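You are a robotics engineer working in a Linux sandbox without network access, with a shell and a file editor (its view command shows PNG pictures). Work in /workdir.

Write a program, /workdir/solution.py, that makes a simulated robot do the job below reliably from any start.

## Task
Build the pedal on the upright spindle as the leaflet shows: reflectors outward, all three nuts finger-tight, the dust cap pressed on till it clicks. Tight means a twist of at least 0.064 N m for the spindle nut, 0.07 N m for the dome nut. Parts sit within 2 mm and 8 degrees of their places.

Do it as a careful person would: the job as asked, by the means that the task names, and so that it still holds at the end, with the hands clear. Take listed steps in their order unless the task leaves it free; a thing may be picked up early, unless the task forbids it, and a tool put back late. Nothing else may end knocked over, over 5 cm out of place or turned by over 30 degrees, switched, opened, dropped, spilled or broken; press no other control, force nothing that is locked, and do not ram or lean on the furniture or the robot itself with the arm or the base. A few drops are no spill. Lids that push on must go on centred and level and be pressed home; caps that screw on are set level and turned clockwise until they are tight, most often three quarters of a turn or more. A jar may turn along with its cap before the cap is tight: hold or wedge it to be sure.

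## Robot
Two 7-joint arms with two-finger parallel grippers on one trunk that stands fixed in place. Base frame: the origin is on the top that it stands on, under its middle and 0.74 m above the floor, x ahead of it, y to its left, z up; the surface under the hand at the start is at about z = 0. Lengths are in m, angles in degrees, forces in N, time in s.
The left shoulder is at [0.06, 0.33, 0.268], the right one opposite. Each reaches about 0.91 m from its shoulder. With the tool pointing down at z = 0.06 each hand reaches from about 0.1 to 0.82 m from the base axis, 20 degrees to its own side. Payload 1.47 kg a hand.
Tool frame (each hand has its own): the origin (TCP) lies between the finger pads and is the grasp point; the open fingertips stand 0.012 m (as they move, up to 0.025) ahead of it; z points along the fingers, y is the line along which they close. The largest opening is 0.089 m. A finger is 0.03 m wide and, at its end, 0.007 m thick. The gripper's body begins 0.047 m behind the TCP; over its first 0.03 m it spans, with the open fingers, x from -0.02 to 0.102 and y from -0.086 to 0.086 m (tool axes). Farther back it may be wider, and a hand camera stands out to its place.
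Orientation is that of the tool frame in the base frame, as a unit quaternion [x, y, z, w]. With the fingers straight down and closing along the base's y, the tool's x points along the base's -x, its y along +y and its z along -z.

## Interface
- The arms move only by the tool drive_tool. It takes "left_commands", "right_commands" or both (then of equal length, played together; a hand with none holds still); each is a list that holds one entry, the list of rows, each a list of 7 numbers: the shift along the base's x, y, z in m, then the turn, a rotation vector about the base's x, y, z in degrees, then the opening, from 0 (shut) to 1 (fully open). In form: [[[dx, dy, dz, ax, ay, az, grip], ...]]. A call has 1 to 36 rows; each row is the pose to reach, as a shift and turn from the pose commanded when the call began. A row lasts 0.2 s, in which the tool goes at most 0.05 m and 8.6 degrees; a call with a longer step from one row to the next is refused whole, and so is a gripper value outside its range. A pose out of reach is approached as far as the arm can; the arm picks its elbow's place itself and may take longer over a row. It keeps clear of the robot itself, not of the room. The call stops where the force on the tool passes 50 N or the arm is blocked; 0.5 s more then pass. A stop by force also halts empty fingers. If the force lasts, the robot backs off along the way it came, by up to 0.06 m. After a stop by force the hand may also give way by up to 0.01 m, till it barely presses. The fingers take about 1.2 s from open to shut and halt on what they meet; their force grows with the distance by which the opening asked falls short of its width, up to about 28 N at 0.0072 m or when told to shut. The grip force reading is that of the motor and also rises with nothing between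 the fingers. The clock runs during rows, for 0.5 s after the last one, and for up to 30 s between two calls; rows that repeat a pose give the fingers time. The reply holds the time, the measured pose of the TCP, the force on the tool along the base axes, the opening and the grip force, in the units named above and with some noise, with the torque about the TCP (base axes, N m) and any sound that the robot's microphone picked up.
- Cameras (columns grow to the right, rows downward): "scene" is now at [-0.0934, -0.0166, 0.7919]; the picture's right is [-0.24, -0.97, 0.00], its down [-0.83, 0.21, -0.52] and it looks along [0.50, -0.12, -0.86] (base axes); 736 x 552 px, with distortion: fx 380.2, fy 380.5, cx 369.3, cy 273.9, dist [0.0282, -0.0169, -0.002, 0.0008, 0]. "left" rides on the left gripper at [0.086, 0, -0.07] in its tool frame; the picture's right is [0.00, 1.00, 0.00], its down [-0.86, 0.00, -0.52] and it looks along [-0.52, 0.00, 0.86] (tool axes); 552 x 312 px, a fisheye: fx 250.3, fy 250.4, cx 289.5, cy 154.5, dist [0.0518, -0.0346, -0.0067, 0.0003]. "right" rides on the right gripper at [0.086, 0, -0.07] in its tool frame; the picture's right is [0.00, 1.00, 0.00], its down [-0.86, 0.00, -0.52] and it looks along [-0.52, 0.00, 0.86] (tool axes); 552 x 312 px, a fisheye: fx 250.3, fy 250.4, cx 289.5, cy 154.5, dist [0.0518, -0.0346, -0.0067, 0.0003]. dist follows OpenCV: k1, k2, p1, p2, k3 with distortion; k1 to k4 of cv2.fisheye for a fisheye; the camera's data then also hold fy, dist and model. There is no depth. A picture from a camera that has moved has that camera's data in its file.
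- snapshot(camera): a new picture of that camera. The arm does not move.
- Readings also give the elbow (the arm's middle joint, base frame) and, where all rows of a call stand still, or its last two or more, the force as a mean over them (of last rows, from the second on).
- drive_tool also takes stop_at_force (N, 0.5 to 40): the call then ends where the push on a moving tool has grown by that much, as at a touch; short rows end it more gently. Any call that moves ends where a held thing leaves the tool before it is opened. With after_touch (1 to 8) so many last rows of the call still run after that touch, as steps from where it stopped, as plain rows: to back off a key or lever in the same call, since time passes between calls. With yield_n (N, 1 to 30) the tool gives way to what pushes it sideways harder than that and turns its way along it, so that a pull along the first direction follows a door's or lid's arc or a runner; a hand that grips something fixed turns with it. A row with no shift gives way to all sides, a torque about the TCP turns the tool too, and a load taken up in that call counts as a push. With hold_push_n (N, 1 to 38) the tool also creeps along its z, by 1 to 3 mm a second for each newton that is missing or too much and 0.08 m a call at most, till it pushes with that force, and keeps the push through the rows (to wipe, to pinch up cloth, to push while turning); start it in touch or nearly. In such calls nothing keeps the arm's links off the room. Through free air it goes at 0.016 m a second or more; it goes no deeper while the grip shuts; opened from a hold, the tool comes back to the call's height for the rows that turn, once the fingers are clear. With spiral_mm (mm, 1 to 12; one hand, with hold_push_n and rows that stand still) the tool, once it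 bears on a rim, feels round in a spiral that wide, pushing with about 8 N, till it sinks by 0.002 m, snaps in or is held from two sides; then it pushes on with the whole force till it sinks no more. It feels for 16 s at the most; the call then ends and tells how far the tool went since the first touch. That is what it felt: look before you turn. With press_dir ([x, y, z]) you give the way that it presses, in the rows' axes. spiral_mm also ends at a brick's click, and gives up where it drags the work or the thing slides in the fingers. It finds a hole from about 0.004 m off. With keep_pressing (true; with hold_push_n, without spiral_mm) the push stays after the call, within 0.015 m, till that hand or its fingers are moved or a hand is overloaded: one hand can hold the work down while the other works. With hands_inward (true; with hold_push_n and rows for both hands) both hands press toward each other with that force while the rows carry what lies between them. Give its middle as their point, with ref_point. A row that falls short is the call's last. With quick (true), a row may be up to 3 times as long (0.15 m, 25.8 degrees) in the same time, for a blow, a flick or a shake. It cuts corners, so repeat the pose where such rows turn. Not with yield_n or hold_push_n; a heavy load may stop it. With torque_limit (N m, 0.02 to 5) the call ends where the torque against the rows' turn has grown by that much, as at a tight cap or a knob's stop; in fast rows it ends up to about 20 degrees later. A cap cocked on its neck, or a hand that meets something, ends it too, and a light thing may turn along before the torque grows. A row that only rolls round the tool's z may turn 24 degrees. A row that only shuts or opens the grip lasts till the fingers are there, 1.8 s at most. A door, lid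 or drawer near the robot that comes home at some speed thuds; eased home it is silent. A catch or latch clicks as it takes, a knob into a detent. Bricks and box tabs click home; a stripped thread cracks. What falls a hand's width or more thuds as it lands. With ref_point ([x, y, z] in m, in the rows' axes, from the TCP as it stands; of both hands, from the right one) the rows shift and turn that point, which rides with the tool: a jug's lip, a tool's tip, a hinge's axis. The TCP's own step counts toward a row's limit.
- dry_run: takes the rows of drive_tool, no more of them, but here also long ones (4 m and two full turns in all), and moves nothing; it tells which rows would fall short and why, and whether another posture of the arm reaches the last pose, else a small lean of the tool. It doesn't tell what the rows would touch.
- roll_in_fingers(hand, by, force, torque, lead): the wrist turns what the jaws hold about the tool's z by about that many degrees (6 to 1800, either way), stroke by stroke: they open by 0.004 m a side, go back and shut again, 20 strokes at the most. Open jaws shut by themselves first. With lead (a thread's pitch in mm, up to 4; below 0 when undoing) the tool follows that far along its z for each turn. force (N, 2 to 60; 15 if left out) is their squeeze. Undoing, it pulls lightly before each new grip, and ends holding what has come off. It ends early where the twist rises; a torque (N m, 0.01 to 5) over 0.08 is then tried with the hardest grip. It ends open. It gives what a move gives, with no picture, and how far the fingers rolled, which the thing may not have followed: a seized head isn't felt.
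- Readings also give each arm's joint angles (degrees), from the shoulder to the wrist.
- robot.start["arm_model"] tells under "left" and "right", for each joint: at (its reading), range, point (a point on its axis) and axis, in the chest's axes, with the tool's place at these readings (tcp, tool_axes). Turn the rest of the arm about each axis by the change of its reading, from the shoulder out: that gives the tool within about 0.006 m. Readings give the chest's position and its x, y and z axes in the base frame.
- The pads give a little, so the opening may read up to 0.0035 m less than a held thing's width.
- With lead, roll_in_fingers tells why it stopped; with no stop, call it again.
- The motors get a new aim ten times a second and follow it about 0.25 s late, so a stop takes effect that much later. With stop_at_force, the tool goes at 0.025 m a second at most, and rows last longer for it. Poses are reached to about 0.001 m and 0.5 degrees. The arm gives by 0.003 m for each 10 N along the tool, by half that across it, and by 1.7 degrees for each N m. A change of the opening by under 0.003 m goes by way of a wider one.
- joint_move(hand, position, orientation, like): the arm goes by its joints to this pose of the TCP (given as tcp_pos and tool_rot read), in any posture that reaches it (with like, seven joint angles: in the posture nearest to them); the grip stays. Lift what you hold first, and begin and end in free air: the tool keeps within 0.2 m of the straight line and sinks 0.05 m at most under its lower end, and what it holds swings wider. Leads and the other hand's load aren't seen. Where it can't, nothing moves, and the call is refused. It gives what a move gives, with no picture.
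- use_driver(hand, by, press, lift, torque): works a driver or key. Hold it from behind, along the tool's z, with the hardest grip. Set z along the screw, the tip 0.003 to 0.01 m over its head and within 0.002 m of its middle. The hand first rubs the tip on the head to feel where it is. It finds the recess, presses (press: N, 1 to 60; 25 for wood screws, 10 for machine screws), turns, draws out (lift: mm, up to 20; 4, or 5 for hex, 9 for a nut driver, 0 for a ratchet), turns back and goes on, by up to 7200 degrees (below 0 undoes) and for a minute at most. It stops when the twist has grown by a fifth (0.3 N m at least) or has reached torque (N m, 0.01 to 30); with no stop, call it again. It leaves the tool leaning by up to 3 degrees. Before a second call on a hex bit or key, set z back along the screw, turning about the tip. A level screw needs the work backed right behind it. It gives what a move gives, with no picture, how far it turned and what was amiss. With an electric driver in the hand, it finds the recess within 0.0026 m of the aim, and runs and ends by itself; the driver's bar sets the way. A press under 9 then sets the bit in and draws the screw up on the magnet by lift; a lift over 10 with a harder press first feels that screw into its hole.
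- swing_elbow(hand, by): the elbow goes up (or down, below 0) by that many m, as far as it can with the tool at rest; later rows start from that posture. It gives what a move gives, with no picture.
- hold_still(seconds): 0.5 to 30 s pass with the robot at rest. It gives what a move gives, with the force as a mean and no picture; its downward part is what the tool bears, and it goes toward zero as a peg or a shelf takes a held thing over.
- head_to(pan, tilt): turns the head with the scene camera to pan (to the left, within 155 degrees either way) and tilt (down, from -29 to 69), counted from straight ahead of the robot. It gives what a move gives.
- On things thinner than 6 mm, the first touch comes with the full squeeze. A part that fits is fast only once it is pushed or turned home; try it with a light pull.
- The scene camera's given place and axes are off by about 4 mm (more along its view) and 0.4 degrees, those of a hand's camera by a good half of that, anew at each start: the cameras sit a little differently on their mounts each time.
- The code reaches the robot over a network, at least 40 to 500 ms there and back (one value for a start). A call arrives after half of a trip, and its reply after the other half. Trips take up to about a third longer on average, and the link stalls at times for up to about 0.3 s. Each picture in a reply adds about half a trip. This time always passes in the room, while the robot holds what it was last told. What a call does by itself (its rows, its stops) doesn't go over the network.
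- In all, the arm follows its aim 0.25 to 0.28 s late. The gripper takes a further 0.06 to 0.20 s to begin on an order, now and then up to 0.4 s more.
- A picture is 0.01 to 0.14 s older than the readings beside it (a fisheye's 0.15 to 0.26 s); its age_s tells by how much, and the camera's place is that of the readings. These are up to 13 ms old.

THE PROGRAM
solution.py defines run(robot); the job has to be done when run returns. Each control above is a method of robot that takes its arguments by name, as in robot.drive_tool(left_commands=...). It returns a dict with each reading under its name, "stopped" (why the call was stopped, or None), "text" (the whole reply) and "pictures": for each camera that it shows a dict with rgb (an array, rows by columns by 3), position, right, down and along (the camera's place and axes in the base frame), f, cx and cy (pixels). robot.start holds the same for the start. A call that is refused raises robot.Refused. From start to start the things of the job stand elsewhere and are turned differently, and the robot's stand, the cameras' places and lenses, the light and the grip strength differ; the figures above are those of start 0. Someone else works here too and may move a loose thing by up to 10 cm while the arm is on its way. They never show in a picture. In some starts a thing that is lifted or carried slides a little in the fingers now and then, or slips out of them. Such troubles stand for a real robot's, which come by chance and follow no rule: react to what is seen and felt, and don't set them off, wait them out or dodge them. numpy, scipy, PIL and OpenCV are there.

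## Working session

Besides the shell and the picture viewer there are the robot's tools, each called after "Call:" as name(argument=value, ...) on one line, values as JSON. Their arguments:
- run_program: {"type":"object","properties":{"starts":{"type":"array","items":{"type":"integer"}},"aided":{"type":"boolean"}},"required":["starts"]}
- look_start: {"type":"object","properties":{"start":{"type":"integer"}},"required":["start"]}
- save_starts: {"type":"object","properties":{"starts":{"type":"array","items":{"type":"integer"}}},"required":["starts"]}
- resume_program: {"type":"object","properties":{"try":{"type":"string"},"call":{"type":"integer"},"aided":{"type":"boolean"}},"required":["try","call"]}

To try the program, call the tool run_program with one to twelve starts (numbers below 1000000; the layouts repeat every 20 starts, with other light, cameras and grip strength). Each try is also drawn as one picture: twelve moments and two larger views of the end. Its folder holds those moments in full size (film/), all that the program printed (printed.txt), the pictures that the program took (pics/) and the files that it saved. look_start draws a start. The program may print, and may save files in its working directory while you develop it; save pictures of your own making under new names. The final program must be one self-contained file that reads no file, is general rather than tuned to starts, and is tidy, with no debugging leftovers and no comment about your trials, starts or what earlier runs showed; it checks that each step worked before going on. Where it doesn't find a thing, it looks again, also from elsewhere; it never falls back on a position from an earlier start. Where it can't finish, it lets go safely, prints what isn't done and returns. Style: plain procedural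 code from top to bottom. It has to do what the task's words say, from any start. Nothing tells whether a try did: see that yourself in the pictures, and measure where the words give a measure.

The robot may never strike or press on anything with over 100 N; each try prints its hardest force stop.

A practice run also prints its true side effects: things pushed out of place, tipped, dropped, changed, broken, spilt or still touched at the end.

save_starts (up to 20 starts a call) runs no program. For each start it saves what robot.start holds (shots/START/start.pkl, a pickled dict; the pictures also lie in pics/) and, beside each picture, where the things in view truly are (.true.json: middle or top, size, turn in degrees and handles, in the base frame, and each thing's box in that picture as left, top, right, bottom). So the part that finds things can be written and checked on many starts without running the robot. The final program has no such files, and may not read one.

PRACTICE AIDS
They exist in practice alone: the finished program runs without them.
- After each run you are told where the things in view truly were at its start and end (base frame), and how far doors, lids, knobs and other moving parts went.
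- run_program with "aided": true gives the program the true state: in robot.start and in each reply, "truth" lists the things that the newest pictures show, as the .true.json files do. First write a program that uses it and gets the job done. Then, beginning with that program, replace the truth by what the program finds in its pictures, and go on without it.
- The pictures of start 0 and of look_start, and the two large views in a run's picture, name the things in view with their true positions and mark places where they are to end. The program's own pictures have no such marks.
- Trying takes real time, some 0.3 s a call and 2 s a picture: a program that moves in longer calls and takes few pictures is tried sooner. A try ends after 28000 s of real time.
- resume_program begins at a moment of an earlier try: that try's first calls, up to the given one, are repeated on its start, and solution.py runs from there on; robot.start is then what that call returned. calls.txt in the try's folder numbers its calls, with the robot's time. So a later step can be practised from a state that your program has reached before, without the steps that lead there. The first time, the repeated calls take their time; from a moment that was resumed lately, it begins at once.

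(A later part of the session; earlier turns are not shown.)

Call:
run_program(starts=[0,1,2,3,4,5,6,7,8,9,10,11], aided=true)

```text
start 0: the program ran to its end; ended at 60 s after 45 calls; force stops 0; side effects: none; picture: runs/015_start0/film.png
truly, at the start (base frame, m): large bearing middle [0.286, 0.059, 0.025], turned -90.0 degrees; pedal barrel middle [0.42, 0.025, 0.052], turned -90.0 degrees; small bearing middle [0.286, -0.009, 0.025], turned -90.0 degrees; brass washer middle [0.346, 0.059, 0.023], turned -90.0 degrees; pedal end plate middle [0.295, -0.258, 0.019], turned -87.0 degrees; rubber tread middle [0.486, -0.225, 0.031], turned -55.0 degrees; amber reflector middle [0.35, -0.287, 0.041], turned 3.0 degrees; rubber tread middle [0.453, -0.128, 0.031], turned 159.0 degrees; amber reflector middle [0.347, -0.223, 0.041], turned 3.0 degrees; spindle nut middle [0.346, -0.009, 0.025], turned -90.0 degrees; dust cap middle [0.24, -0.089, 0.01], turned 60.0 degrees; dome nut middle [0.362, -0.359, 0.007], turned 98.0 degrees; dome nut middle [0.501, -0.139, 0.007], turned -40.0 degrees; spoke guard middle [0.451, 0.16, 0.077], turned -90.0 degrees; shiny twenty-eight-tooth sprocket middle [0.403, 0.16, 0.065], turned -90.0 degrees; shiny sixteen-tooth sprocket middle [0.354, 0.16, 0.041], turned -90.0 degrees
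truly, at the end (base frame, m): large bearing middle [0.286, 0.059, 0.025], turned -90.0 degrees; pedal barrel middle [0.42, 0.025, 0.052], turned -90.0 degrees; small bearing middle [0.286, -0.009, 0.025], turned -90.0 degrees; brass washer middle [0.346, 0.059, 0.023], turned -90.0 degrees; pedal end plate middle [0.295, -0.258, 0.019], turned -87.0 degrees; rubber tread middle [0.486, -0.225, 0.031], turned -55.0 degrees; amber reflector middle [0.35, -0.287, 0.041], turned 3.0 degrees; rubber tread middle [0.453, -0.128, 0.031], turned 159.0 degrees; amber reflector middle [0.347, -0.223, 0.041], turned 3.0 degrees; spindle nut middle [0.346, -0.009, 0.025], turned -90.0 degrees; dust cap middle [0.24, -0.089, 0.01], turned 60.0 degrees; dome nut middle [0.362, -0.359, 0.007], turned 98.0 degrees; dome nut middle [0.501, -0.139, 0.007], turned -40.0 degrees; peg board middle [0.327, -0.256, 0.012], turned -87.0 degrees; peg board middle [0.358, 0.025, 0.019], turned -90.0 degrees; leaflet middle [0.63, -0.139, 0.133], turned -92.0 degrees
[   8.  349. -131.    0.   66.   86.]

start 1: the program ran to its end; ended at 58 s after 45 calls; force stops 0; side effects: none; picture: runs/015_start1/film.png
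truly, at the start (base frame, m): large bearing middle [0.328, 0.098, 0.025], turned -92.0 degrees; pedal barrel middle [0.245, -0.034, 0.042], turned 74.0 degrees; small bearing middle [0.325, 0.03, 0.025], turned -92.0 degrees; brass washer middle [0.388, 0.095, 0.023], turned -92.0 degrees; pedal end plate middle [0.379, -0.254, 0.019], turned -91.0 degrees; rubber tread middle [0.261, -0.206, 0.031], turned -145.0 degrees; amber reflector middle [0.432, -0.286, 0.041], turned -1.0 degrees; rubber tread middle [0.246, -0.15, 0.031], turned 2.0 degrees; amber reflector middle [0.433, -0.222, 0.041], turned -1.0 degrees; spindle nut middle [0.385, 0.028, 0.025], turned -92.0 degrees; dust cap middle [0.269, -0.269, 0.01], turned -115.0 degrees; dome nut middle [0.175, -0.353, 0.007], turned -26.0 degrees; dome nut middle [0.485, -0.165, 0.007], turned 5.0 degrees; spoke guard middle [0.451, 0.21, 0.077], turned -90.0 degrees; shiny twenty-eight-tooth sprocket middle [0.403, 0.21, 0.065], turned -90.0 degrees; shiny sixteen-tooth sprocket middle [0.354, 0.21, 0.041], turned -90.0 degrees
truly, at the end (base frame, m): large bearing middle [0.328, 0.098, 0.025], turned -92.0 degrees; pedal barrel middle [0.245, -0.034, 0.042], turned 74.0 degrees; small bearing middle [0.325, 0.03, 0.025], turned -92.0 degrees; brass washer middle [0.388, 0.095, 0.023], turned -92.0 degrees; pedal end plate middle [0.379, -0.254, 0.019], turned -91.0 degrees; rubber tread middle [0.261, -0.206, 0.031], turned -145.0 degrees; amber reflector middle [0.432, -0.286, 0.041], turned -1.0 degrees; rubber tread middle [0.246, -0.15, 0.031], turned 2.0 degrees; amber reflector middle [0.433, -0.222, 0.041], turned -1.0 degrees; spindle nut middle [0.385, 0.028, 0.025], turned -92.0 degrees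; dust cap middle [0.269, -0.269, 0.01], turned -115.0 degrees; dome nut middle [0.175, -0.353, 0.007], turned -26.0 degrees; dome nut middle [0.485, -0.165, 0.007], turned 5.0 degrees; peg board middle [0.399, 0.061, 0.019], turned -92.0 degrees; peg board middle [0.411, -0.254, 0.012], turned -91.0 degrees; leaflet middle [0.627, -0.08, 0.133], turned -90.0 degrees
[ 18. 349. -80.   0.  58.  84.]

start 2: the program ran to its end; ended at 71 s after 47 calls; force stops 0; side effects: none; picture: runs/015_start2/film.png
truly, at the start (base frame, m): large bearing middle [0.233, -0.06, 0.025], turned -84.0 degrees; pedal barrel middle [0.427, -0.255, 0.042], turned 81.0 degrees; small bearing middle [0.24, -0.128, 0.025], turned -84.0 degrees; brass washer middle [0.293, -0.054, 0.023], turned -84.0 degrees; pedal end plate middle [0.274, -0.386, 0.019], turned -90.0 degrees; rubber tread middle [0.128, -0.441, 0.031], turned 73.0 degrees; amber reflector middle [0.328, -0.418, 0.041], turned 0.0 degrees; rubber tread middle [0.365, -0.266, 0.031], turned -23.0 degrees; amber reflector middle [0.328, -0.354, 0.041], turned 0.0 degrees; spindle nut middle [0.3, -0.122, 0.025], turned -84.0 degrees; dust cap middle [0.125, -0.077, 0.01], turned -81.0 degrees; dome nut middle [0.19, -0.275, 0.007], turned -63.0 degrees; dome nut middle [0.304, -0.263, 0.013], turned 100.0 degrees; spoke guard middle [0.401, 0.06, 0.077], turned -90.0 degrees; shiny twenty-eight-tooth sprocket middle [0.353, 0.06, 0.065], turned -90.0 degrees; peg board middle [0.306, -0.386, 0.012], turned -90.0 degrees
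truly, at the end (base frame, m): large bearing middle [0.233, -0.06, 0.025], turned -84.0 degrees; pedal barrel middle [0.427, -0.255, 0.042], turned 81.0 degrees; small bearing middle [0.24, -0.128, 0.025], turned -84.0 degrees; brass washer middle [0.293, -0.054, 0.023], turned -84.0 degrees; pedal end plate middle [0.274, -0.386, 0.019], turned -90.0 degrees; rubber tread middle [0.128, -0.441, 0.031], turned 73.0 degrees; amber reflector middle [0.328, -0.418, 0.041], turned 0.0 degrees; rubber tread middle [0.365, -0.266, 0.031], turned -23.0 degrees; amber reflector middle [0.328, -0.354, 0.041], turned 0.0 degrees; spindle nut middle [0.3, -0.122, 0.025], turned -84.0 degrees; dust cap middle [0.125, -0.077, 0.01], turned -81.0 degrees; dome nut middle [0.19, -0.275, 0.007], turned -63.0 degrees; dome nut middle [0.304, -0.263, 0.013], turned 100.0 degrees; peg board middle [0.308, -0.087, 0.019], turned -84.0 degrees; peg board middle [0.306, -0.386, 0.012], turned -90.0 degrees; leaflet middle [0.568, -0.15, 0.133], turned -92.0 degrees
[  12.  298. -232.    0.   64.   84.]

start 3: the program ran to its end; ended at 74 s after 47 calls; force stops 0; side effects: none; picture: runs/015_start3/film.png
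truly, at the start (base frame, m): large bearing middle [0.308, -0.002, 0.025], turned -91.0 degrees; pedal barrel middle [0.286, -0.145, 0.043], turned 6.0 degrees; small bearing middle [0.307, -0.07, 0.025], turned -91.0 degrees; brass washer middle [0.368, -0.004, 0.023], turned -91.0 degrees; pedal end plate middle [0.347, -0.322, 0.019], turned -105.0 degrees; rubber tread middle [0.464, -0.168, 0.031], turned 4.0 degrees; amber reflector middle [0.39, -0.367, 0.041], turned -15.0 degrees; rubber tread middle [0.177, -0.11, 0.031], turned 180.0 degrees; amber reflector middle [0.407, -0.305, 0.041], turned -15.0 degrees; spindle nut middle [0.367, -0.072, 0.025], turned -91.0 degrees; dust cap middle [0.088, -0.081, 0.01], turned -144.0 degrees; dome nut middle [0.435, -0.131, 0.007], turned 126.0 degrees; dome nut middle [0.393, -0.397, 0.017], turned -141.0 degrees; spoke guard middle [0.451, 0.11, 0.077], turned -90.0 degrees; shiny twenty-eight-tooth sprocket middle [0.403, 0.11, 0.065], turned -90.0 degrees; shiny sixteen-tooth sprocket middle [0.354, 0.11, 0.041], turned -90.0 degrees
truly, at the end (base frame, m): large bearing middle [0.308, -0.002, 0.025], turned -91.0 degrees; pedal barrel middle [0.286, -0.145, 0.043], turned 6.0 degrees; small bearing middle [0.307, -0.07, 0.025], turned -91.0 degrees; brass washer middle [0.368, -0.004, 0.023], turned -91.0 degrees; pedal end plate middle [0.347, -0.322, 0.019], turned -105.0 degrees; rubber tread middle [0.464, -0.168, 0.031], turned 4.0 degrees; amber reflector middle [0.39, -0.367, 0.041], turned -15.0 degrees; rubber tread middle [0.177, -0.11, 0.031], turned 180.0 degrees; amber reflector middle [0.407, -0.305, 0.041], turned -15.0 degrees; spindle nut middle [0.367, -0.072, 0.025], turned -91.0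 degrees; dust cap middle [0.088, -0.081, 0.01], turned -144.0 degrees; dome nut middle [0.435, -0.131, 0.007], turned 126.0 degrees; dome nut middle [0.393, -0.397, 0.017], turned -141.0 degrees; peg board middle [0.379, -0.038, 0.019], turned -91.0 degrees; peg board middle [0.377, -0.331, 0.012], turned -105.0 degrees; leaflet middle [0.617, -0.203, 0.133], turned -87.0 degrees
[ 420. -550.  300.] -180.0 [-59, -13, 25, 118, 6, 74, -36] the hand fell short
[ 400. -350.  300.] 30.000000000000014 [-74, -48, 48, 127, 33, 90, 112] the hand fell short
[  10.  348. -181.    0.   64.   86.]

start 4: the program ran to its end; ended at 70 s after 47 calls; force stops 0; side effects: none; picture: runs/015_start4/film.png
truly, at the start (base frame, m): large bearing middle [0.286, 0.009, 0.025], turned -90.0 degrees; pedal barrel middle [0.421, -0.196, 0.042], turned -92.0 degrees; small bearing middle [0.286, -0.059, 0.025], turned -90.0 degrees; brass washer middle [0.346, 0.009, 0.023], turned -90.0 degrees; pedal end plate middle [0.228, -0.341, 0.019], turned -86.0 degrees; rubber tread middle [0.471, -0.416, 0.031], turned 33.0 degrees; amber reflector middle [0.284, -0.369, 0.041], turned 4.0 degrees; rubber tread middle [0.252, -0.18, 0.031], turned -49.0 degrees; amber reflector middle [0.28, -0.305, 0.041], turned 4.0 degrees; spindle nut middle [0.346, -0.059, 0.025], turned -90.0 degrees; dust cap middle [0.173, -0.103, 0.01], turned 151.0 degrees; dome nut middle [0.319, -0.123, 0.007], turned 27.0 degrees; dome nut middle [0.185, -0.175, 0.007], turned 55.0 degrees; peg board middle [0.26, -0.339, 0.012], turned -86.0 degrees; shiny twenty-eight-tooth sprocket middle [0.403, 0.11, 0.065], turned -90.0 degrees; spoke guard middle [0.451, 0.11, 0.077], turned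 -90.0 degrees
truly, at the end (base frame, m): large bearing middle [0.286, 0.009, 0.025], turned -90.0 degrees; pedal barrel middle [0.421, -0.196, 0.042], turned -92.0 degrees; small bearing middle [0.286, -0.059, 0.025], turned -90.0 degrees; brass washer middle [0.346, 0.009, 0.023], turned -90.0 degrees; pedal end plate middle [0.228, -0.341, 0.019], turned -86.0 degrees; rubber tread middle [0.471, -0.416, 0.031], turned 33.0 degrees; amber reflector middle [0.284, -0.369, 0.041], turned 4.0 degrees; rubber tread middle [0.252, -0.18, 0.031], turned -49.0 degrees; amber reflector middle [0.28, -0.305, 0.041], turned 4.0 degrees; spindle nut middle [0.346, -0.059, 0.025], turned -90.0 degrees; dust cap middle [0.173, -0.103, 0.01], turned 151.0 degrees; dome nut middle [0.319, -0.123, 0.007], turned 27.0 degrees; dome nut middle [0.185, -0.175, 0.007], turned 55.0 degrees; peg board middle [0.358, -0.025, 0.019], turned -90.0 degrees; leaflet middle [0.596, -0.171, 0.133], turned -92.0 degrees; peg board middle [0.26, -0.339, 0.012], turned -86.0 degrees
[  16.  349. -181.    0.   62.   82.]

start 5: the program ran to its end; ended at 69 s after 47 calls; force stops 0; side effects: none; picture: runs/015_start5/film.png
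truly, at the start (base frame, m): large bearing middle [0.186, 0.059, 0.025], turned -90.0 degrees; pedal barrel middle [0.344, -0.137, 0.042], turned 133.0 degrees; small bearing middle [0.186, -0.009, 0.025], turned -90.0 degrees; brass washer middle [0.246, 0.059, 0.023], turned -90.0 degrees; pedal end plate middle [0.226, -0.285, 0.019], turned -90.0 degrees; rubber tread middle [0.162, -0.409, 0.031], turned 107.0 degrees; amber reflector middle [0.28, -0.317, 0.041], turned 0.0 degrees; rubber tread middle [0.308, -0.29, 0.041], turned -1.0 degrees; amber reflector middle [0.28, -0.253, 0.041], turned 0.0 degrees; spindle nut middle [0.246, -0.009, 0.025], turned -90.0 degrees; dust cap middle [0.017, -0.208, 0.01], turned 56.0 degrees; dome nut middle [0.142, -0.083, 0.007], turned 137.0 degrees; dome nut middle [0.319, -0.381, 0.007], turned 25.0 degrees; spoke guard middle [0.351, 0.16, 0.077], turned -90.0 degrees; leaflet middle [0.528, -0.097, 0.133], turned -91.0 degrees; shiny twenty-eight-tooth sprocket middle [0.303, 0.16, 0.065], turned -90.0 degrees
truly, at the end (base frame, m): large bearing middle [0.186, 0.059, 0.025], turned -90.0 degrees; pedal barrel middle [0.344, -0.137, 0.042], turned 133.0 degrees; small bearing middle [0.186, -0.009, 0.025], turned -90.0 degrees; brass washer middle [0.246, 0.059, 0.023], turned -90.0 degrees; pedal end plate middle [0.226, -0.285, 0.019], turned -90.0 degrees; rubber tread middle [0.162, -0.409, 0.031], turned 107.0 degrees; amber reflector middle [0.28, -0.317, 0.041], turned 0.0 degrees; rubber tread middle [0.308, -0.29, 0.041], turned -1.0 degrees; amber reflector middle [0.28, -0.253, 0.041], turned 0.0 degrees; spindle nut middle [0.246, -0.009, 0.025], turned -90.0 degrees; dust cap middle [0.017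, -0.208, 0.01], turned 56.0 degrees; dome nut middle [0.142, -0.083, 0.007], turned 137.0 degrees; dome nut middle [0.319, -0.381, 0.007], turned 25.0 degrees; peg board middle [0.258, -0.285, 0.012], turned -90.0 degrees; peg board middle [0.258, 0.025, 0.019], turned -90.0 degrees; leaflet middle [0.528, -0.097, 0.133], turned -91.0 degrees
[   8.  249. -131.    0.   66.   86.]

start 6: the program ran to its end; ended at 64 s after 45 calls; force stops 0; side effects: none; picture: runs/015_start6/film.png
truly, at the start (base frame, m): large bearing middle [0.232, 0.041, 0.025], turned -90.0 degrees; pedal barrel middle [0.111, -0.152, 0.042], turned 142.0 degrees; small bearing middle [0.232, -0.027, 0.025], turned -90.0 degrees; brass washer middle [0.292, 0.041, 0.023], turned -90.0 degrees; pedal end plate middle [0.292, -0.27, 0.019], turned -92.0 degrees; rubber tread middle [0.224, -0.315, 0.041], turned -1.0 degrees; amber reflector middle [0.345, -0.304, 0.041], turned -2.0 degrees; rubber tread middle [0.217, -0.072, 0.012], turned 74.0 degrees; amber reflector middle [0.348, -0.24, 0.041], turned -2.0 degrees; spindle nut middle [0.292, -0.027, 0.025], turned -90.0 degrees; dust cap middle [0.389, -0.127, 0.01], turned 59.0 degrees; dome nut middle [0.195, -0.19, 0.007], turned -66.0 degrees; dome nut middle [0.193, -0.242, 0.007], turned -45.0 degrees; spoke guard middle [0.401, 0.16, 0.077], turned -90.0 degrees; shiny twenty-eight-tooth sprocket middle [0.353, 0.16, 0.065], turned -90.0 degrees; shiny twenty-tooth sprocket middle [0.256, 0.16, 0.049], turned -90.0 degrees
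truly, at the end (base frame, m): large bearing middle [0.232, 0.041, 0.025], turned -90.0 degrees; pedal barrel middle [0.111, -0.152, 0.042], turned 142.0 degrees; small bearing middle [0.232, -0.027, 0.025], turned -90.0 degrees; brass washer middle [0.292, 0.041, 0.023], turned -90.0 degrees; pedal end plate middle [0.292, -0.27, 0.019], turned -92.0 degrees; rubber tread middle [0.224, -0.315, 0.041], turned -1.0 degrees; amber reflector middle [0.345, -0.304, 0.041], turned -2.0 degrees; rubber tread middle [0.217, -0.072, 0.012], turned 74.0 degrees; amber reflector middle [0.348, -0.24, 0.041], turned -2.0 degrees; spindle nut middle [0.292, -0.027, 0.025], turned -90.0 degrees; dust cap middle [0.389, -0.127, 0.01], turned 59.0 degrees; dome nut middle [0.195, -0.19, 0.007], turned -66.0 degrees; dome nut middle [0.193, -0.242, 0.007], turned -45.0 degrees; peg board middle [0.304, 0.006, 0.019], turned -90.0 degrees; peg board middle [0.324, -0.271, 0.012], turned -92.0 degrees; leaflet middle [0.552, -0.183, 0.133], turned -87.0 degrees
[   8.  297. -131.    0.   66.   86.]

start 7: the program ran to its end; ended at 68 s after 47 calls; force stops 0; side effects: none; picture: runs/015_start7/film.png
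truly, at the start (base frame, m): large bearing middle [0.237, 0.024, 0.025], turned -85.0 degrees; pedal barrel middle [0.113, -0.132, 0.042], turned 2.0 degrees; small bearing middle [0.243, -0.044, 0.025], turned -85.0 degrees; brass washer middle [0.297, 0.028, 0.023], turned -85.0 degrees; pedal end plate middle [0.226, -0.303, 0.019], turned -83.0 degrees; rubber tread middle [0.204, -0.421, 0.012], turned -157.0 degrees; amber reflector middle [0.283, -0.329, 0.041], turned 7.0 degrees; rubber tread middle [0.404, -0.28, 0.031], turned -59.0 degrees; amber reflector middle [0.276, -0.265, 0.041], turned 7.0 degrees; spindle nut middle [0.302, -0.039, 0.025], turned -85.0 degrees; dust cap middle [0.403, -0.197, 0.01], turned -25.0 degrees; dome nut middle [0.223, -0.175, 0.007], turned 36.0 degrees; dome nut middle [0.472, -0.385, 0.007], turned 134.0 degrees; leaflet middle [0.568, -0.117, 0.133], turned -93.0 degrees; spoke guard middle [0.401, 0.16, 0.077], turned -90.0 degrees; shiny twenty-eight-tooth sprocket middle [0.353, 0.16, 0.065], turned -90.0 degrees
truly, at the end (base frame, m): large bearing middle [0.237, 0.024, 0.025], turned -85.0 degrees; pedal barrel middle [0.113, -0.132, 0.042], turned 2.0 degrees; small bearing middle [0.243, -0.044, 0.025], turned -85.0 degrees; brass washer middle [0.297, 0.028, 0.023], turned -85.0 degrees; pedal end plate middle [0.226, -0.303, 0.019], turned -83.0 degrees; rubber tread middle [0.204, -0.421, 0.012], turned -157.0 degrees; amber reflector middle [0.283, -0.329, 0.041], turned 7.0 degrees; rubber tread middle [0.404, -0.28, 0.031], turned -59.0 degrees; amber reflector middle [0.276, -0.265, 0.041], turned 7.0 degrees; spindle nut middle [0.302, -0.039, 0.025], turned -85.0 degrees; dust cap middle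 [0.403, -0.197, 0.01], turned -25.0 degrees; dome nut middle [0.223, -0.175, 0.007], turned 36.0 degrees; dome nut middle [0.472, -0.385, 0.007], turned 134.0 degrees; peg board middle [0.312, -0.005, 0.019], turned -85.0 degrees; peg board middle [0.258, -0.3, 0.012], turned -83.0 degrees; leaflet middle [0.568, -0.117, 0.133], turned -93.0 degrees
[  10.  298. -131.    0.   64.   86.]

start 8: the program ran to its end; ended at 70 s after 45 calls; force stops 0; side effects: none; picture: runs/015_start8/film.png
truly, at the start (base frame, m): large bearing middle [0.312, 0.047, 0.025], turned -91.0 degrees; pedal barrel middle [0.473, -0.026, 0.052], turned 59.0 degrees; small bearing middle [0.311, -0.021, 0.025], turned -91.0 degrees; brass washer middle [0.372, 0.045, 0.023], turned -91.0 degrees; pedal end plate middle [0.317, -0.257, 0.019], turned -108.0 degrees; rubber tread middle [0.426, -0.136, 0.031], turned 162.0 degrees; amber reflector middle [0.359, -0.304, 0.041], turned -18.0 degrees; rubber tread middle [0.488, -0.291, 0.012], turned -8.0 degrees; amber reflector middle [0.379, -0.243, 0.041], turned -18.0 degrees; spindle nut middle [0.371, -0.023, 0.025], turned -91.0 degrees; dust cap middle [0.241, -0.128, 0.01], turned 140.0 degrees; dome nut middle [0.186, -0.092, 0.007], turned 100.0 degrees; dome nut middle [0.487, -0.201, 0.007], turned 167.0 degrees; spoke guard middle [0.451, 0.16, 0.077], turned -90.0 degrees; peg board middle [0.348, -0.267, 0.012], turned -108.0 degrees; shiny twenty-eight-tooth sprocket middle [0.403, 0.16, 0.065], turned -90.0 degrees
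truly, at the end (base frame, m): large bearing middle [0.312, 0.047, 0.025], turned -91.0 degrees; pedal barrel middle [0.473, -0.026, 0.052], turned 59.0 degrees; small bearing middle [0.311, -0.021, 0.025], turned -91.0 degrees; brass washer middle [0.372, 0.045, 0.023], turned -91.0 degrees; pedal end plate middle [0.317, -0.257, 0.019], turned -108.0 degrees; rubber tread middle [0.426, -0.136, 0.031], turned 162.0 degrees; amber reflector middle [0.359, -0.304, 0.041], turned -18.0 degrees; rubber tread middle [0.488, -0.291, 0.012], turned -8.0 degrees; amber reflector middle [0.379, -0.243, 0.041], turned -18.0 degrees; spindle nut middle [0.371, -0.023, 0.025], turned -91.0 degrees; dust cap middle [0.241, -0.128, 0.01], turned 140.0 degrees; dome nut middle [0.186, -0.092, 0.007], turned 100.0 degrees; dome nut middle [0.487, -0.201, 0.007], turned 167.0 degrees; peg board middle [0.348, -0.267, 0.012], turned -108.0 degrees; peg board middle [0.383, 0.011, 0.019], turned -91.0 degrees; leaflet middle [0.619, -0.122, 0.133], turned -90.0 degrees
[  12.  348. -132.    0.   64.   84.]

start 9: the program ran to its end; ended at 83 s after 47 calls; force stops 0; side effects: none; picture: runs/015_start9/film.png
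truly, at the start (base frame, m): large bearing middle [0.194, -0.222, 0.025], turned -86.0 degrees; pedal barrel middle [0.147, -0.467, 0.042], turned -56.0 degrees; small bearing middle [0.199, -0.29, 0.025], turned -86.0 degrees; brass washer middle [0.254, -0.218, 0.023], turned -86.0 degrees; pedal end plate middle [0.326, -0.535, 0.019], turned -90.0 degrees; rubber tread middle [0.272, -0.634, 0.031], turned 12.0 degrees; amber reflector middle [0.38, -0.567, 0.041], turned 0.0 degrees; rubber tread middle [0.159, -0.588, 0.031], turned 168.0 degrees; amber reflector middle [0.38, -0.503, 0.041], turned 0.0 degrees; spindle nut middle [0.258, -0.286, 0.025], turned -86.0 degrees; dust cap middle [0.283, -0.375, 0.01], turned -54.0 degrees; dome nut middle [0.428, -0.556, 0.017], turned 59.0 degrees; dome nut middle [0.281, -0.581, 0.017], turned -146.0 degrees; spoke guard middle [0.451, -0.09, 0.077], turned -90.0 degrees; shiny twenty-eight-tooth sprocket middle [0.403, -0.09, 0.065], turned -90.0 degrees; sprocket spacer middle [0.449, 0.032, 0.027], turned -90.0 degrees
truly, at the end (base frame, m): large bearing middle [0.194, -0.222, 0.025], turned -86.0 degrees; pedal barrel middle [0.147, -0.467, 0.042], turned -56.0 degrees; small bearing middle [0.199, -0.29, 0.025], turned -86.0 degrees; brass washer middle [0.254, -0.218, 0.023], turned -86.0 degrees; pedal end plate middle [0.326, -0.535, 0.019], turned -90.0 degrees; rubber tread middle [0.272, -0.634, 0.031], turned 12.0 degrees; amber reflector middle [0.38, -0.567, 0.041], turned 0.0 degrees; rubber tread middle [0.159, -0.588, 0.031], turned 168.0 degrees; amber reflector middle [0.38, -0.503, 0.041], turned 0.0 degrees; spindle nut middle [0.258, -0.286, 0.025], turned -86.0 degrees; dust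 cap middle [0.283, -0.375, 0.01], turned -54.0 degrees; dome nut middle [0.428, -0.556, 0.017], turned 59.0 degrees; dome nut middle [0.281, -0.581, 0.017], turned -146.0 degrees; peg board middle [0.268, -0.251, 0.019], turned -86.0 degrees; peg board middle [0.358, -0.535, 0.012], turned -90.0 degrees; leaflet middle [0.596, -0.424, 0.133], turned -94.0 degrees
[  12.  348. -380.    0.   64.   84.]

start 10: the program ran to its end; ended at 64 s after 45 calls; force stops 0; side effects: none; picture: runs/015_start10/film.png
truly, at the start (base frame, m): large bearing middle [0.095, 0.058, 0.025], turned -80.0 degrees; pedal barrel middle [0.339, 0.019, 0.042], turned 35.0 degrees; small bearing middle [0.108, -0.009, 0.025], turned -80.0 degrees; brass washer middle [0.154, 0.069, 0.023], turned -80.0 degrees; pedal end plate middle [0.221, -0.277, 0.019], turned -91.0 degrees; rubber tread middle [0.386, -0.08, 0.031], turned -107.0 degrees; amber reflector middle [0.274, -0.31, 0.041], turned -1.0 degrees; rubber tread middle [0.073, -0.189, 0.031], turned 9.0 degrees; amber reflector middle [0.275, -0.246, 0.041], turned -1.0 degrees; spindle nut middle [0.167, 0.002, 0.025], turned -80.0 degrees; dust cap middle [0.333, -0.09, 0.01], turned -53.0 degrees; dome nut middle [0.147, -0.099, 0.007], turned 155.0 degrees; dome nut middle [0.392, -0.128, 0.007], turned -121.0 degrees; spoke guard middle [0.351, 0.21, 0.077], turned -90.0 degrees; shiny twenty-eight-tooth sprocket middle [0.303, 0.21, 0.065], turned -90.0 degrees; leaflet middle [0.53, -0.056, 0.133], turned -92.0 degrees
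truly, at the end (base frame, m): large bearing middle [0.095, 0.058, 0.025], turned -80.0 degrees; pedal barrel middle [0.339, 0.019, 0.042], turned 35.0 degrees; small bearing middle [0.108, -0.009, 0.025], turned -80.0 degrees; brass washer middle [0.154, 0.069, 0.023], turned -80.0 degrees; pedal end plate middle [0.221, -0.277, 0.019], turned -91.0 degrees; rubber tread middle [0.386, -0.08, 0.031], turned -107.0 degrees; amber reflector middle [0.274, -0.31, 0.041], turned -1.0 degrees; rubber tread middle [0.073, -0.189, 0.031], turned 9.0 degrees; amber reflector middle [0.275, -0.246, 0.041], turned -1.0 degrees; spindle nut middle [0.167, 0.002, 0.025], turned -80.0 degrees; dust cap middle [0.333, -0.09, 0.01], turned -53.0 degrees; dome nut middle [0.147, -0.099, 0.007], turned 155.0 degrees; dome nut middle [0.392, -0.128, 0.007], turned -121.0 degrees; peg board middle [0.172, 0.038, 0.019], turned -80.0 degrees; peg board middle [0.253, -0.278, 0.012], turned -91.0 degrees; leaflet middle [0.53, -0.056, 0.133], turned -92.0 degrees
[ 10. 250. -83.   0.  64.  86.]

start 11: the program ran to its end; ended at 61 s after 45 calls; force stops 0; side effects: none; picture: runs/015_start11/film.png
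truly, at the start (base frame, m): large bearing middle [0.286, 0.059, 0.025], turned -90.0 degrees; pedal barrel middle [0.439, -0.172, 0.042], turned 54.0 degrees; small bearing middle [0.286, -0.009, 0.025], turned -90.0 degrees; brass washer middle [0.346, 0.059, 0.023], turned -90.0 degrees; pedal end plate middle [0.218, -0.316, 0.019], turned -75.0 degrees; rubber tread middle [0.265, -0.148, 0.012], turned -75.0 degrees; amber reflector middle [0.279, -0.333, 0.041], turned 15.0 degrees; rubber tread middle [0.408, -0.083, 0.031], turned -169.0 degrees; amber reflector middle [0.262, -0.271, 0.041], turned 15.0 degrees; spindle nut middle [0.346, -0.009, 0.025], turned -90.0 degrees; dust cap middle [0.537, 0.106, 0.01], turned -155.0 degrees; dome nut middle [0.475, -0.407, 0.007], turned 61.0 degrees; dome nut middle [0.284, -0.077, 0.007], turned 39.0 degrees; spoke guard middle [0.451, 0.16, 0.077], turned -90.0 degrees; shiny twenty-eight-tooth sprocket middle [0.403, 0.16, 0.065], turned -90.0 degrees; shiny sixteen-tooth sprocket middle [0.354, 0.16, 0.041], turned -90.0 degrees
truly, at the end (base frame, m): large bearing middle [0.286, 0.059, 0.025], turned -90.0 degrees; pedal barrel middle [0.439, -0.172, 0.042], turned 54.0 degrees; small bearing middle [0.286, -0.009, 0.025], turned -90.0 degrees; brass washer middle [0.346, 0.059, 0.023], turned -90.0 degrees; pedal end plate middle [0.218, -0.316, 0.019], turned -75.0 degrees; rubber tread middle [0.265, -0.148, 0.012], turned -75.0 degrees; amber reflector middle [0.279, -0.333, 0.041], turned 15.0 degrees; rubber tread middle [0.408, -0.083, 0.031], turned -169.0 degrees; amber reflector middle [0.262, -0.271, 0.041], turned 15.0 degrees; spindle nut middle [0.346, -0.009, 0.025], turned -90.0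 degrees; dust cap middle [0.537, 0.106, 0.01], turned -155.0 degrees; dome nut middle [0.475, -0.407, 0.007], turned 61.0 degrees; dome nut middle [0.284, -0.077, 0.007], turned 39.0 degrees; peg board middle [0.358, 0.025, 0.019], turned -90.0 degrees; peg board middle [0.249, -0.308, 0.012], turned -75.0 degrees; leaflet middle [0.633, -0.167, 0.133], turned -89.0 degrees
[   8.  347. -131.    0.   66.   86.]
```

Call:
run_program(starts=[12,13,14,15,16,17,18,19], aided=true)

```text
start 12: the program ran to its end; ended at 73 s after 47 calls; force stops 0; side effects: none; picture: runs/016_start12/film.png
truly, at the start (base frame, m): large bearing middle [0.286, 0.009, 0.025], turned -90.0 degrees; pedal barrel middle [0.158, -0.063, 0.042], turned 132.0 degrees; small bearing middle [0.286, -0.059, 0.025], turned -90.0 degrees; brass washer middle [0.346, 0.009, 0.023], turned -90.0 degrees; pedal end plate middle [0.342, -0.34, 0.019], turned -90.0 degrees; rubber tread middle [0.177, -0.261, 0.031], turned 90.0 degrees; amber reflector middle [0.396, -0.372, 0.041], turned 0.0 degrees; rubber tread middle [0.287, -0.448, 0.031], turned -154.0 degrees; amber reflector middle [0.396, -0.308, 0.041], turned 0.0 degrees; spindle nut middle [0.346, -0.059, 0.025], turned -90.0 degrees; dust cap middle [0.195, -0.14, 0.01], turned 86.0 degrees; dome nut middle [0.194, -0.207, 0.007], turned 44.0 degrees; dome nut middle [0.25, -0.19, 0.007], turned -24.0 degrees; spoke guard middle [0.451, 0.11, 0.077], turned -90.0 degrees; shiny twenty-eight-tooth sprocket middle [0.403, 0.11, 0.065], turned -90.0 degrees; leaflet middle [0.447, -0.71, 0.133], turned -90.0 degrees
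truly, at the end (base frame, m): large bearing middle [0.286, 0.009, 0.025], turned -90.0 degrees; pedal barrel middle [0.158, -0.063, 0.042], turned 132.0 degrees; small bearing middle [0.286, -0.059, 0.025], turned -90.0 degrees; brass washer middle [0.346, 0.009, 0.023], turned -90.0 degrees; pedal end plate middle [0.342, -0.34, 0.019], turned -90.0 degrees; rubber tread middle [0.177, -0.261, 0.031], turned 90.0 degrees; amber reflector middle [0.396, -0.372, 0.041], turned 0.0 degrees; rubber tread middle [0.287, -0.448, 0.031], turned -154.0 degrees; amber reflector middle [0.396, -0.308, 0.041], turned 0.0 degrees; spindle nut middle [0.346, -0.059, 0.025], turned -90.0 degrees; dust cap middle [0.195, -0.14, 0.01], turned 86.0 degrees; dome nut middle [0.194, -0.207, 0.007], turned 44.0 degrees; dome nut middle [0.25, -0.19, 0.007], turned -24.0 degrees; peg board middle [0.358, -0.025, 0.019], turned -90.0 degrees; peg board middle [0.374, -0.34, 0.012], turned -90.0 degrees; leaflet middle [0.59, -0.215, 0.133], turned -89.0 degrees
[  10.  349. -180.    0.   66.   84.]

start 13: the program ran to its end; ended at 71 s after 47 calls; force stops 0; side effects: none; picture: runs/016_start13/film.png
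truly, at the start (base frame, m): large bearing middle [0.195, 0.05, 0.025], turned -91.0 degrees; pedal barrel middle [0.031, -0.155, 0.042], turned -51.0 degrees; small bearing middle [0.194, -0.018, 0.025], turned -91.0 degrees; brass washer middle [0.255, 0.048, 0.023], turned -91.0 degrees; pedal end plate middle [0.224, -0.301, 0.019], turned -93.0 degrees; rubber tread middle [0.406, -0.377, 0.031], turned 30.0 degrees; amber reflector middle [0.277, -0.335, 0.041], turned -3.0 degrees; rubber tread middle [0.363, -0.179, 0.031], turned 64.0 degrees; amber reflector middle [0.28, -0.271, 0.041], turned -3.0 degrees; spindle nut middle [0.254, -0.02, 0.025], turned -91.0 degrees; dust cap middle [0.309, -0.165, 0.01], turned -128.0 degrees; dome nut middle [0.324, -0.096, 0.007], turned 60.0 degrees; dome nut middle [0.324, -0.256, 0.017], turned 119.0 degrees; leaflet middle [0.505, -0.108, 0.133], turned -91.0 degrees; spoke guard middle [0.351, 0.16, 0.077], turned -90.0 degrees; shiny twenty-eight-tooth sprocket middle [0.303, 0.16, 0.065], turned -90.0 degrees
truly, at the end (base frame, m): large bearing middle [0.195, 0.05, 0.025], turned -91.0 degrees; pedal barrel middle [0.031, -0.155, 0.042], turned -51.0 degrees; small bearing middle [0.194, -0.018, 0.025], turned -91.0 degrees; brass washer middle [0.255, 0.048, 0.023], turned -91.0 degrees; pedal end plate middle [0.224, -0.301, 0.019], turned -93.0 degrees; rubber tread middle [0.406, -0.377, 0.031], turned 30.0 degrees; amber reflector middle [0.277, -0.335, 0.041], turned -3.0 degrees; rubber tread middle [0.363, -0.179, 0.031], turned 64.0 degrees; amber reflector middle [0.28, -0.271, 0.041], turned -3.0 degrees; spindle nut middle [0.254, -0.02, 0.025], turned -91.0 degrees; dust cap middle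 [0.309, -0.165, 0.01], turned -128.0 degrees; dome nut middle [0.324, -0.096, 0.007], turned 60.0 degrees; dome nut middle [0.324, -0.256, 0.017], turned 119.0 degrees; peg board middle [0.266, 0.014, 0.019], turned -91.0 degrees; peg board middle [0.256, -0.302, 0.012], turned -93.0 degrees; leaflet middle [0.505, -0.108, 0.133], turned -91.0 degrees
[  10.  250. -131.    0.   64.   86.]

start 14: the program ran to its end; ended at 59 s after 45 calls; force stops 0; side effects: none; picture: runs/016_start14/film.png
truly, at the start (base frame, m): large bearing middle [0.281, 0.106, 0.025], turned -95.0 degrees; pedal barrel middle [0.179, -0.145, 0.042], turned 5.0 degrees; small bearing middle [0.275, 0.038, 0.025], turned -95.0 degrees; brass washer middle [0.34, 0.101, 0.023], turned -95.0 degrees; pedal end plate middle [0.338, -0.238, 0.019], turned -92.0 degrees; rubber tread middle [0.234, -0.339, 0.031], turned -68.0 degrees; amber reflector middle [0.391, -0.273, 0.041], turned -2.0 degrees; rubber tread middle [0.158, 0.002, 0.031], turned 55.0 degrees; amber reflector middle [0.394, -0.209, 0.041], turned -2.0 degrees; spindle nut middle [0.335, 0.033, 0.025], turned -95.0 degrees; dust cap middle [0.5, -0.358, 0.01], turned -127.0 degrees; dome nut middle [0.388, -0.241, 0.017], turned 131.0 degrees; dome nut middle [0.194, -0.216, 0.007], turned 74.0 degrees; peg board middle [0.37, -0.24, 0.012], turned -92.0 degrees; spoke guard middle [0.451, 0.21, 0.077], turned -90.0 degrees; shiny twenty-eight-tooth sprocket middle [0.403, 0.21, 0.065], turned -90.0 degrees
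truly, at the end (base frame, m): large bearing middle [0.281, 0.106, 0.025], turned -95.0 degrees; pedal barrel middle [0.179, -0.145, 0.042], turned 5.0 degrees; small bearing middle [0.275, 0.038, 0.025], turned -95.0 degrees; brass washer middle [0.34, 0.101, 0.023], turned -95.0 degrees; pedal end plate middle [0.338, -0.238, 0.019], turned -92.0 degrees; rubber tread middle [0.234, -0.339, 0.031], turned -68.0 degrees; amber reflector middle [0.391, -0.273, 0.041], turned -2.0 degrees; rubber tread middle [0.158, 0.002, 0.031], turned 55.0 degrees; amber reflector middle [0.394, -0.209, 0.041], turned -2.0 degrees; spindle nut middle [0.335, 0.033, 0.025], turned -95.0 degrees; dust cap middle [0.5, -0.358, 0.01], turned -127.0 degrees; dome nut middle [0.388, -0.241, 0.017], turned 131.0 degrees; dome nut middle [0.194, -0.216, 0.007], turned 74.0 degrees; peg board middle [0.35, 0.066, 0.019], turned -95.0 degrees; peg board middle [0.37, -0.24, 0.012], turned -92.0 degrees; leaflet middle [0.591, -0.068, 0.133], turned -91.0 degrees
[ 12. 348. -84.   0.  64.  84.]

start 15: the program ran to its end; ended at 67 s after 45 calls; force stops 0; side effects: none; picture: runs/016_start15/film.png
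truly, at the start (base frame, m): large bearing middle [0.286, 0.109, 0.025], turned -90.0 degrees; pedal barrel middle [0.45, -0.059, 0.042], turned 79.0 degrees; small bearing middle [0.286, 0.041, 0.025], turned -90.0 degrees; brass washer middle [0.346, 0.109, 0.023], turned -90.0 degrees; pedal end plate middle [0.227, -0.254, 0.019], turned -70.0 degrees; rubber tread middle [0.42, -0.263, 0.031], turned 137.0 degrees; amber reflector middle [0.289, -0.266, 0.041], turned 20.0 degrees; rubber tread middle [0.41, -0.355, 0.031], turned 154.0 degrees; amber reflector middle [0.267, -0.206, 0.041], turned 20.0 degrees; spindle nut middle [0.346, 0.041, 0.025], turned -90.0 degrees; dust cap middle [0.157, 0.031, 0.01], turned 78.0 degrees; dome nut middle [0.374, -0.028, 0.006], turned -4.0 degrees; spoke guard middle [0.451, 0.21, 0.077], turned -90.0 degrees; shiny twenty-eight-tooth sprocket middle [0.403, 0.21, 0.065], turned -90.0 degrees; shiny twenty-tooth sprocket middle [0.306, 0.21, 0.049], turned -90.0 degrees; shiny sixteen-tooth sprocket middle [0.354, 0.21, 0.041], turned -90.0 degrees
truly, at the end (base frame, m): large bearing middle [0.286, 0.109, 0.025], turned -90.0 degrees; pedal barrel middle [0.45, -0.059, 0.042], turned 79.0 degrees; small bearing middle [0.286, 0.041, 0.025], turned -90.0 degrees; brass washer middle [0.346, 0.109, 0.023], turned -90.0 degrees; pedal end plate middle [0.227, -0.254, 0.019], turned -70.0 degrees; rubber tread middle [0.42, -0.263, 0.031], turned 137.0 degrees; amber reflector middle [0.289, -0.266, 0.041], turned 20.0 degrees; rubber tread middle [0.41, -0.355, 0.031], turned 154.0 degrees; amber reflector middle [0.267, -0.206, 0.041], turned 20.0 degrees; spindle nut middle [0.346, 0.041, 0.025], turned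 -90.0 degrees; dust cap middle [0.157, 0.031, 0.01], turned 78.0 degrees; dome nut middle [0.374, -0.028, 0.006], turned -4.0 degrees; peg board middle [0.358, 0.075, 0.019], turned -90.0 degrees; peg board middle [0.257, -0.244, 0.012], turned -70.0 degrees; leaflet middle [0.628, -0.107, 0.133], turned -92.0 degrees; shiny twenty-eight-tooth sprocket middle [0.403, 0.21, 0.065], turned -90.0 degrees
[  8. 347. -83.   0.  66.  86.]

start 16: the program ran to its end; ended at 60 s after 45 calls; force stops 0; side effects: none; picture: runs/016_start16/film.png
truly, at the start (base frame, m): large bearing middle [0.236, 0.059, 0.025], turned -90.0 degrees; pedal barrel middle [0.33, -0.117, 0.048], turned -76.0 degrees; small bearing middle [0.236, -0.009, 0.025], turned -90.0 degrees; brass washer middle [0.296, 0.059, 0.023], turned -90.0 degrees; pedal end plate middle [0.29, -0.315, 0.019], turned -108.0 degrees; rubber tread middle [0.155, -0.152, 0.031], turned -50.0 degrees; amber reflector middle [0.331, -0.362, 0.041], turned -18.0 degrees; rubber tread middle [0.087, -0.073, 0.031], turned -116.0 degrees; amber reflector middle [0.351, -0.301, 0.041], turned -18.0 degrees; spindle nut middle [0.296, -0.009, 0.025], turned -90.0 degrees; dust cap middle [0.2, -0.101, 0.01], turned -96.0 degrees; dome nut middle [0.43, -0.299, 0.017], turned 114.0 degrees; dome nut middle [0.419, -0.089, 0.007], turned -58.0 degrees; spoke guard middle [0.401, 0.16, 0.077], turned -90.0 degrees; shiny twenty-eight-tooth sprocket middle [0.353, 0.16, 0.065], turned -90.0 degrees; shiny sixteen-tooth sprocket middle [0.304, 0.16, 0.041], turned -90.0 degrees
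truly, at the end (base frame, m): large bearing middle [0.236, 0.059, 0.025], turned -90.0 degrees; pedal barrel middle [0.33, -0.117, 0.048], turned -76.0 degrees; small bearing middle [0.236, -0.009, 0.025], turned -90.0 degrees; brass washer middle [0.296, 0.059, 0.023], turned -90.0 degrees; pedal end plate middle [0.29, -0.315, 0.019], turned -108.0 degrees; rubber tread middle [0.155, -0.152, 0.031], turned -50.0 degrees; amber reflector middle [0.331, -0.362, 0.041], turned -18.0 degrees; rubber tread middle [0.087, -0.073, 0.031], turned -116.0 degrees; amber reflector middle [0.351, -0.301, 0.041], turned -18.0 degrees; spindle nut middle [0.296, -0.009, 0.025], turned -90.0 degrees; dust cap middle [0.2, -0.101, 0.01], turned -96.0 degrees; dome nut middle [0.43, -0.299, 0.017], turned 114.0 degrees; dome nut middle [0.419, -0.089, 0.007], turned -58.0 degrees; peg board middle [0.308, 0.025, 0.019], turned -90.0 degrees; peg board middle [0.32, -0.325, 0.012], turned -108.0 degrees; leaflet middle [0.564, -0.128, 0.133], turned -93.0 degrees
[  26.  292. -131.    0.   52.   82.]

start 17: the program ran to its end; ended at 69 s after 45 calls; force stops 0; side effects: none; picture: runs/016_start17/film.png
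truly, at the start (base frame, m): large bearing middle [0.193, -0.02, 0.025], turned -82.0 degrees; pedal barrel middle [0.45, -0.08, 0.042], turned -179.0 degrees; small bearing middle [0.202, -0.087, 0.025], turned -82.0 degrees; brass washer middle [0.253, -0.012, 0.023], turned -82.0 degrees; pedal end plate middle [0.324, -0.311, 0.019], turned -93.0 degrees; rubber tread middle [0.361, -0.453, 0.031], turned -128.0 degrees; amber reflector middle [0.377, -0.346, 0.041], turned -3.0 degrees; rubber tread middle [0.139, -0.24, 0.031], turned -97.0 degrees; amber reflector middle [0.38, -0.282, 0.041], turned -3.0 degrees; spindle nut middle [0.262, -0.079, 0.025], turned -82.0 degrees; dust cap middle [0.161, -0.367, 0.01], turned 115.0 degrees; dome nut middle [0.463, -0.425, 0.007], turned -147.0 degrees; dome nut middle [0.493, -0.175, 0.007], turned -41.0 degrees; spoke guard middle [0.451, 0.11, 0.077], turned -90.0 degrees; shiny twenty-eight-tooth sprocket middle [0.403, 0.11, 0.065], turned -90.0 degrees; shiny sixteen-tooth sprocket middle [0.354, 0.11, 0.041], turned -90.0 degrees
truly, at the end (base frame, m): large bearing middle [0.193, -0.02, 0.025], turned -82.0 degrees; pedal barrel middle [0.45, -0.08, 0.042], turned -179.0 degrees; small bearing middle [0.202, -0.087, 0.025], turned -82.0 degrees; brass washer middle [0.253, -0.012, 0.023], turned -82.0 degrees; pedal end plate middle [0.324, -0.311, 0.019], turned -93.0 degrees; rubber tread middle [0.361, -0.453, 0.031], turned -128.0 degrees; amber reflector middle [0.377, -0.346, 0.041], turned -3.0 degrees; rubber tread middle [0.139, -0.24, 0.031], turned -97.0 degrees; amber reflector middle [0.38, -0.282, 0.041], turned -3.0 degrees; spindle nut middle [0.262, -0.079, 0.025], turned -82.0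 degrees; dust cap middle [0.161, -0.367, 0.01], turned 115.0 degrees; dome nut middle [0.463, -0.425, 0.007], turned -147.0 degrees; dome nut middle [0.493, -0.175, 0.007], turned -41.0 degrees; peg board middle [0.356, -0.313, 0.012], turned -93.0 degrees; peg board middle [0.269, -0.044, 0.019], turned -82.0 degrees; leaflet middle [0.627, -0.18, 0.133], turned -90.0 degrees
[  12.  348. -180.    0.   64.   84.]

start 18: the program ran to its end; ended at 71 s after 47 calls; force stops 0; side effects: none; picture: runs/016_start18/film.png
truly, at the start (base frame, m): large bearing middle [0.167, 0.053, 0.025], turned -94.0 degrees; pedal barrel middle [0.202, -0.138, 0.042], turned -96.0 degrees; small bearing middle [0.162, -0.015, 0.025], turned -94.0 degrees; brass washer middle [0.227, 0.049, 0.023], turned -94.0 degrees; pedal end plate middle [0.235, -0.284, 0.019], turned -100.0 degrees; rubber tread middle [0.265, -0.14, 0.037], turned -177.0 degrees; amber reflector middle [0.283, -0.325, 0.041], turned -10.0 degrees; rubber tread middle [0.369, -0.148, 0.031], turned 72.0 degrees; amber reflector middle [0.294, -0.262, 0.041], turned -10.0 degrees; spindle nut middle [0.222, -0.019, 0.025], turned -94.0 degrees; dust cap middle [0.061, -0.077, 0.01], turned 18.0 degrees; dome nut middle [0.402, -0.375, 0.007], turned -44.0 degrees; dome nut middle [0.203, -0.42, 0.007], turned -90.0 degrees; leaflet middle [0.579, -0.139, 0.133], turned -91.0 degrees; spoke guard middle [0.401, 0.16, 0.077], turned -90.0 degrees; shiny twenty-eight-tooth sprocket middle [0.353, 0.16, 0.065], turned -90.0 degrees
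truly, at the end (base frame, m): large bearing middle [0.167, 0.053, 0.025], turned -94.0 degrees; pedal barrel middle [0.202, -0.138, 0.042], turned -96.0 degrees; small bearing middle [0.162, -0.015, 0.025], turned -94.0 degrees; brass washer middle [0.227, 0.049, 0.023], turned -94.0 degrees; pedal end plate middle [0.235, -0.284, 0.019], turned -100.0 degrees; rubber tread middle [0.265, -0.14, 0.037], turned -177.0 degrees; amber reflector middle [0.283, -0.325, 0.041], turned -10.0 degrees; rubber tread middle [0.369, -0.148, 0.031], turned 72.0 degrees; amber reflector middle [0.294, -0.262, 0.041], turned -10.0 degrees; spindle nut middle [0.222, -0.019, 0.025], turned -94.0 degrees; dust cap middle [0.061, -0.077, 0.01], turned 18.0 degrees; dome nut middle [0.402, -0.375, 0.007], turned -44.0 degrees; dome nut middle [0.203, -0.42, 0.007], turned -90.0 degrees; peg board middle [0.236, 0.015, 0.019], turned -94.0 degrees; peg board middle [0.267, -0.29, 0.012], turned -100.0 degrees; leaflet middle [0.579, -0.139, 0.133], turned -91.0 degrees
[  12.  299. -131.    0.   62.   86.]

start 19: the program ran to its end; ended at 85 s after 47 calls; force stops 0; side effects: none; picture: runs/016_start19/film.png
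truly, at the start (base frame, m): large bearing middle [0.286, -0.041, 0.025], turned -90.0 degrees; pedal barrel middle [0.495, -0.071, 0.042], turned 92.0 degrees; small bearing middle [0.286, -0.109, 0.025], turned -90.0 degrees; brass washer middle [0.346, -0.041, 0.023], turned -90.0 degrees; pedal end plate middle [0.316, -0.422, 0.019], turned -93.0 degrees; rubber tread middle [0.226, -0.225, 0.031], turned 5.0 degrees; amber reflector middle [0.369, -0.457, 0.041], turned -3.0 degrees; rubber tread middle [0.253, -0.321, 0.031], turned 59.0 degrees; amber reflector middle [0.372, -0.393, 0.041], turned -3.0 degrees; spindle nut middle [0.346, -0.109, 0.025], turned -90.0 degrees; dust cap middle [0.181, -0.362, 0.01], turned -6.0 degrees; dome nut middle [0.237, -0.281, 0.007], turned 77.0 degrees; dome nut middle [0.411, -0.379, 0.017], turned 33.0 degrees; shiny twenty-eight-tooth sprocket middle [0.403, 0.06, 0.065], turned -90.0 degrees; shiny twenty-tooth sprocket middle [0.306, 0.06, 0.049], turned -90.0 degrees; spoke guard middle [0.451, 0.06, 0.077], turned -90.0 degrees
truly, at the end (base frame, m): large bearing middle [0.286, -0.041, 0.025], turned -90.0 degrees; pedal barrel middle [0.495, -0.071, 0.042], turned 92.0 degrees; small bearing middle [0.286, -0.109, 0.025], turned -90.0 degrees; brass washer middle [0.346, -0.041, 0.023], turned -90.0 degrees; pedal end plate middle [0.316, -0.422, 0.019], turned -93.0 degrees; rubber tread middle [0.226, -0.225, 0.031], turned 5.0 degrees; amber reflector middle [0.369, -0.457, 0.041], turned -3.0 degrees; rubber tread middle [0.253, -0.321, 0.031], turned 59.0 degrees; amber reflector middle [0.372, -0.393, 0.041], turned -3.0 degrees; spindle nut middle [0.346, -0.109, 0.025], turned -90.0 degrees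; dust cap middle [0.181, -0.362, 0.01], turned -6.0 degrees; dome nut middle [0.237, -0.281, 0.007], turned 77.0 degrees; dome nut middle [0.411, -0.379, 0.017], turned 33.0 degrees; peg board middle [0.358, -0.075, 0.019], turned -90.0 degrees; peg board middle [0.348, -0.424, 0.012], turned -93.0 degrees; leaflet middle [0.627, -0.23, 0.133], turned -90.0 degrees
[  14.  348. -231.    0.   60.   86.]
```

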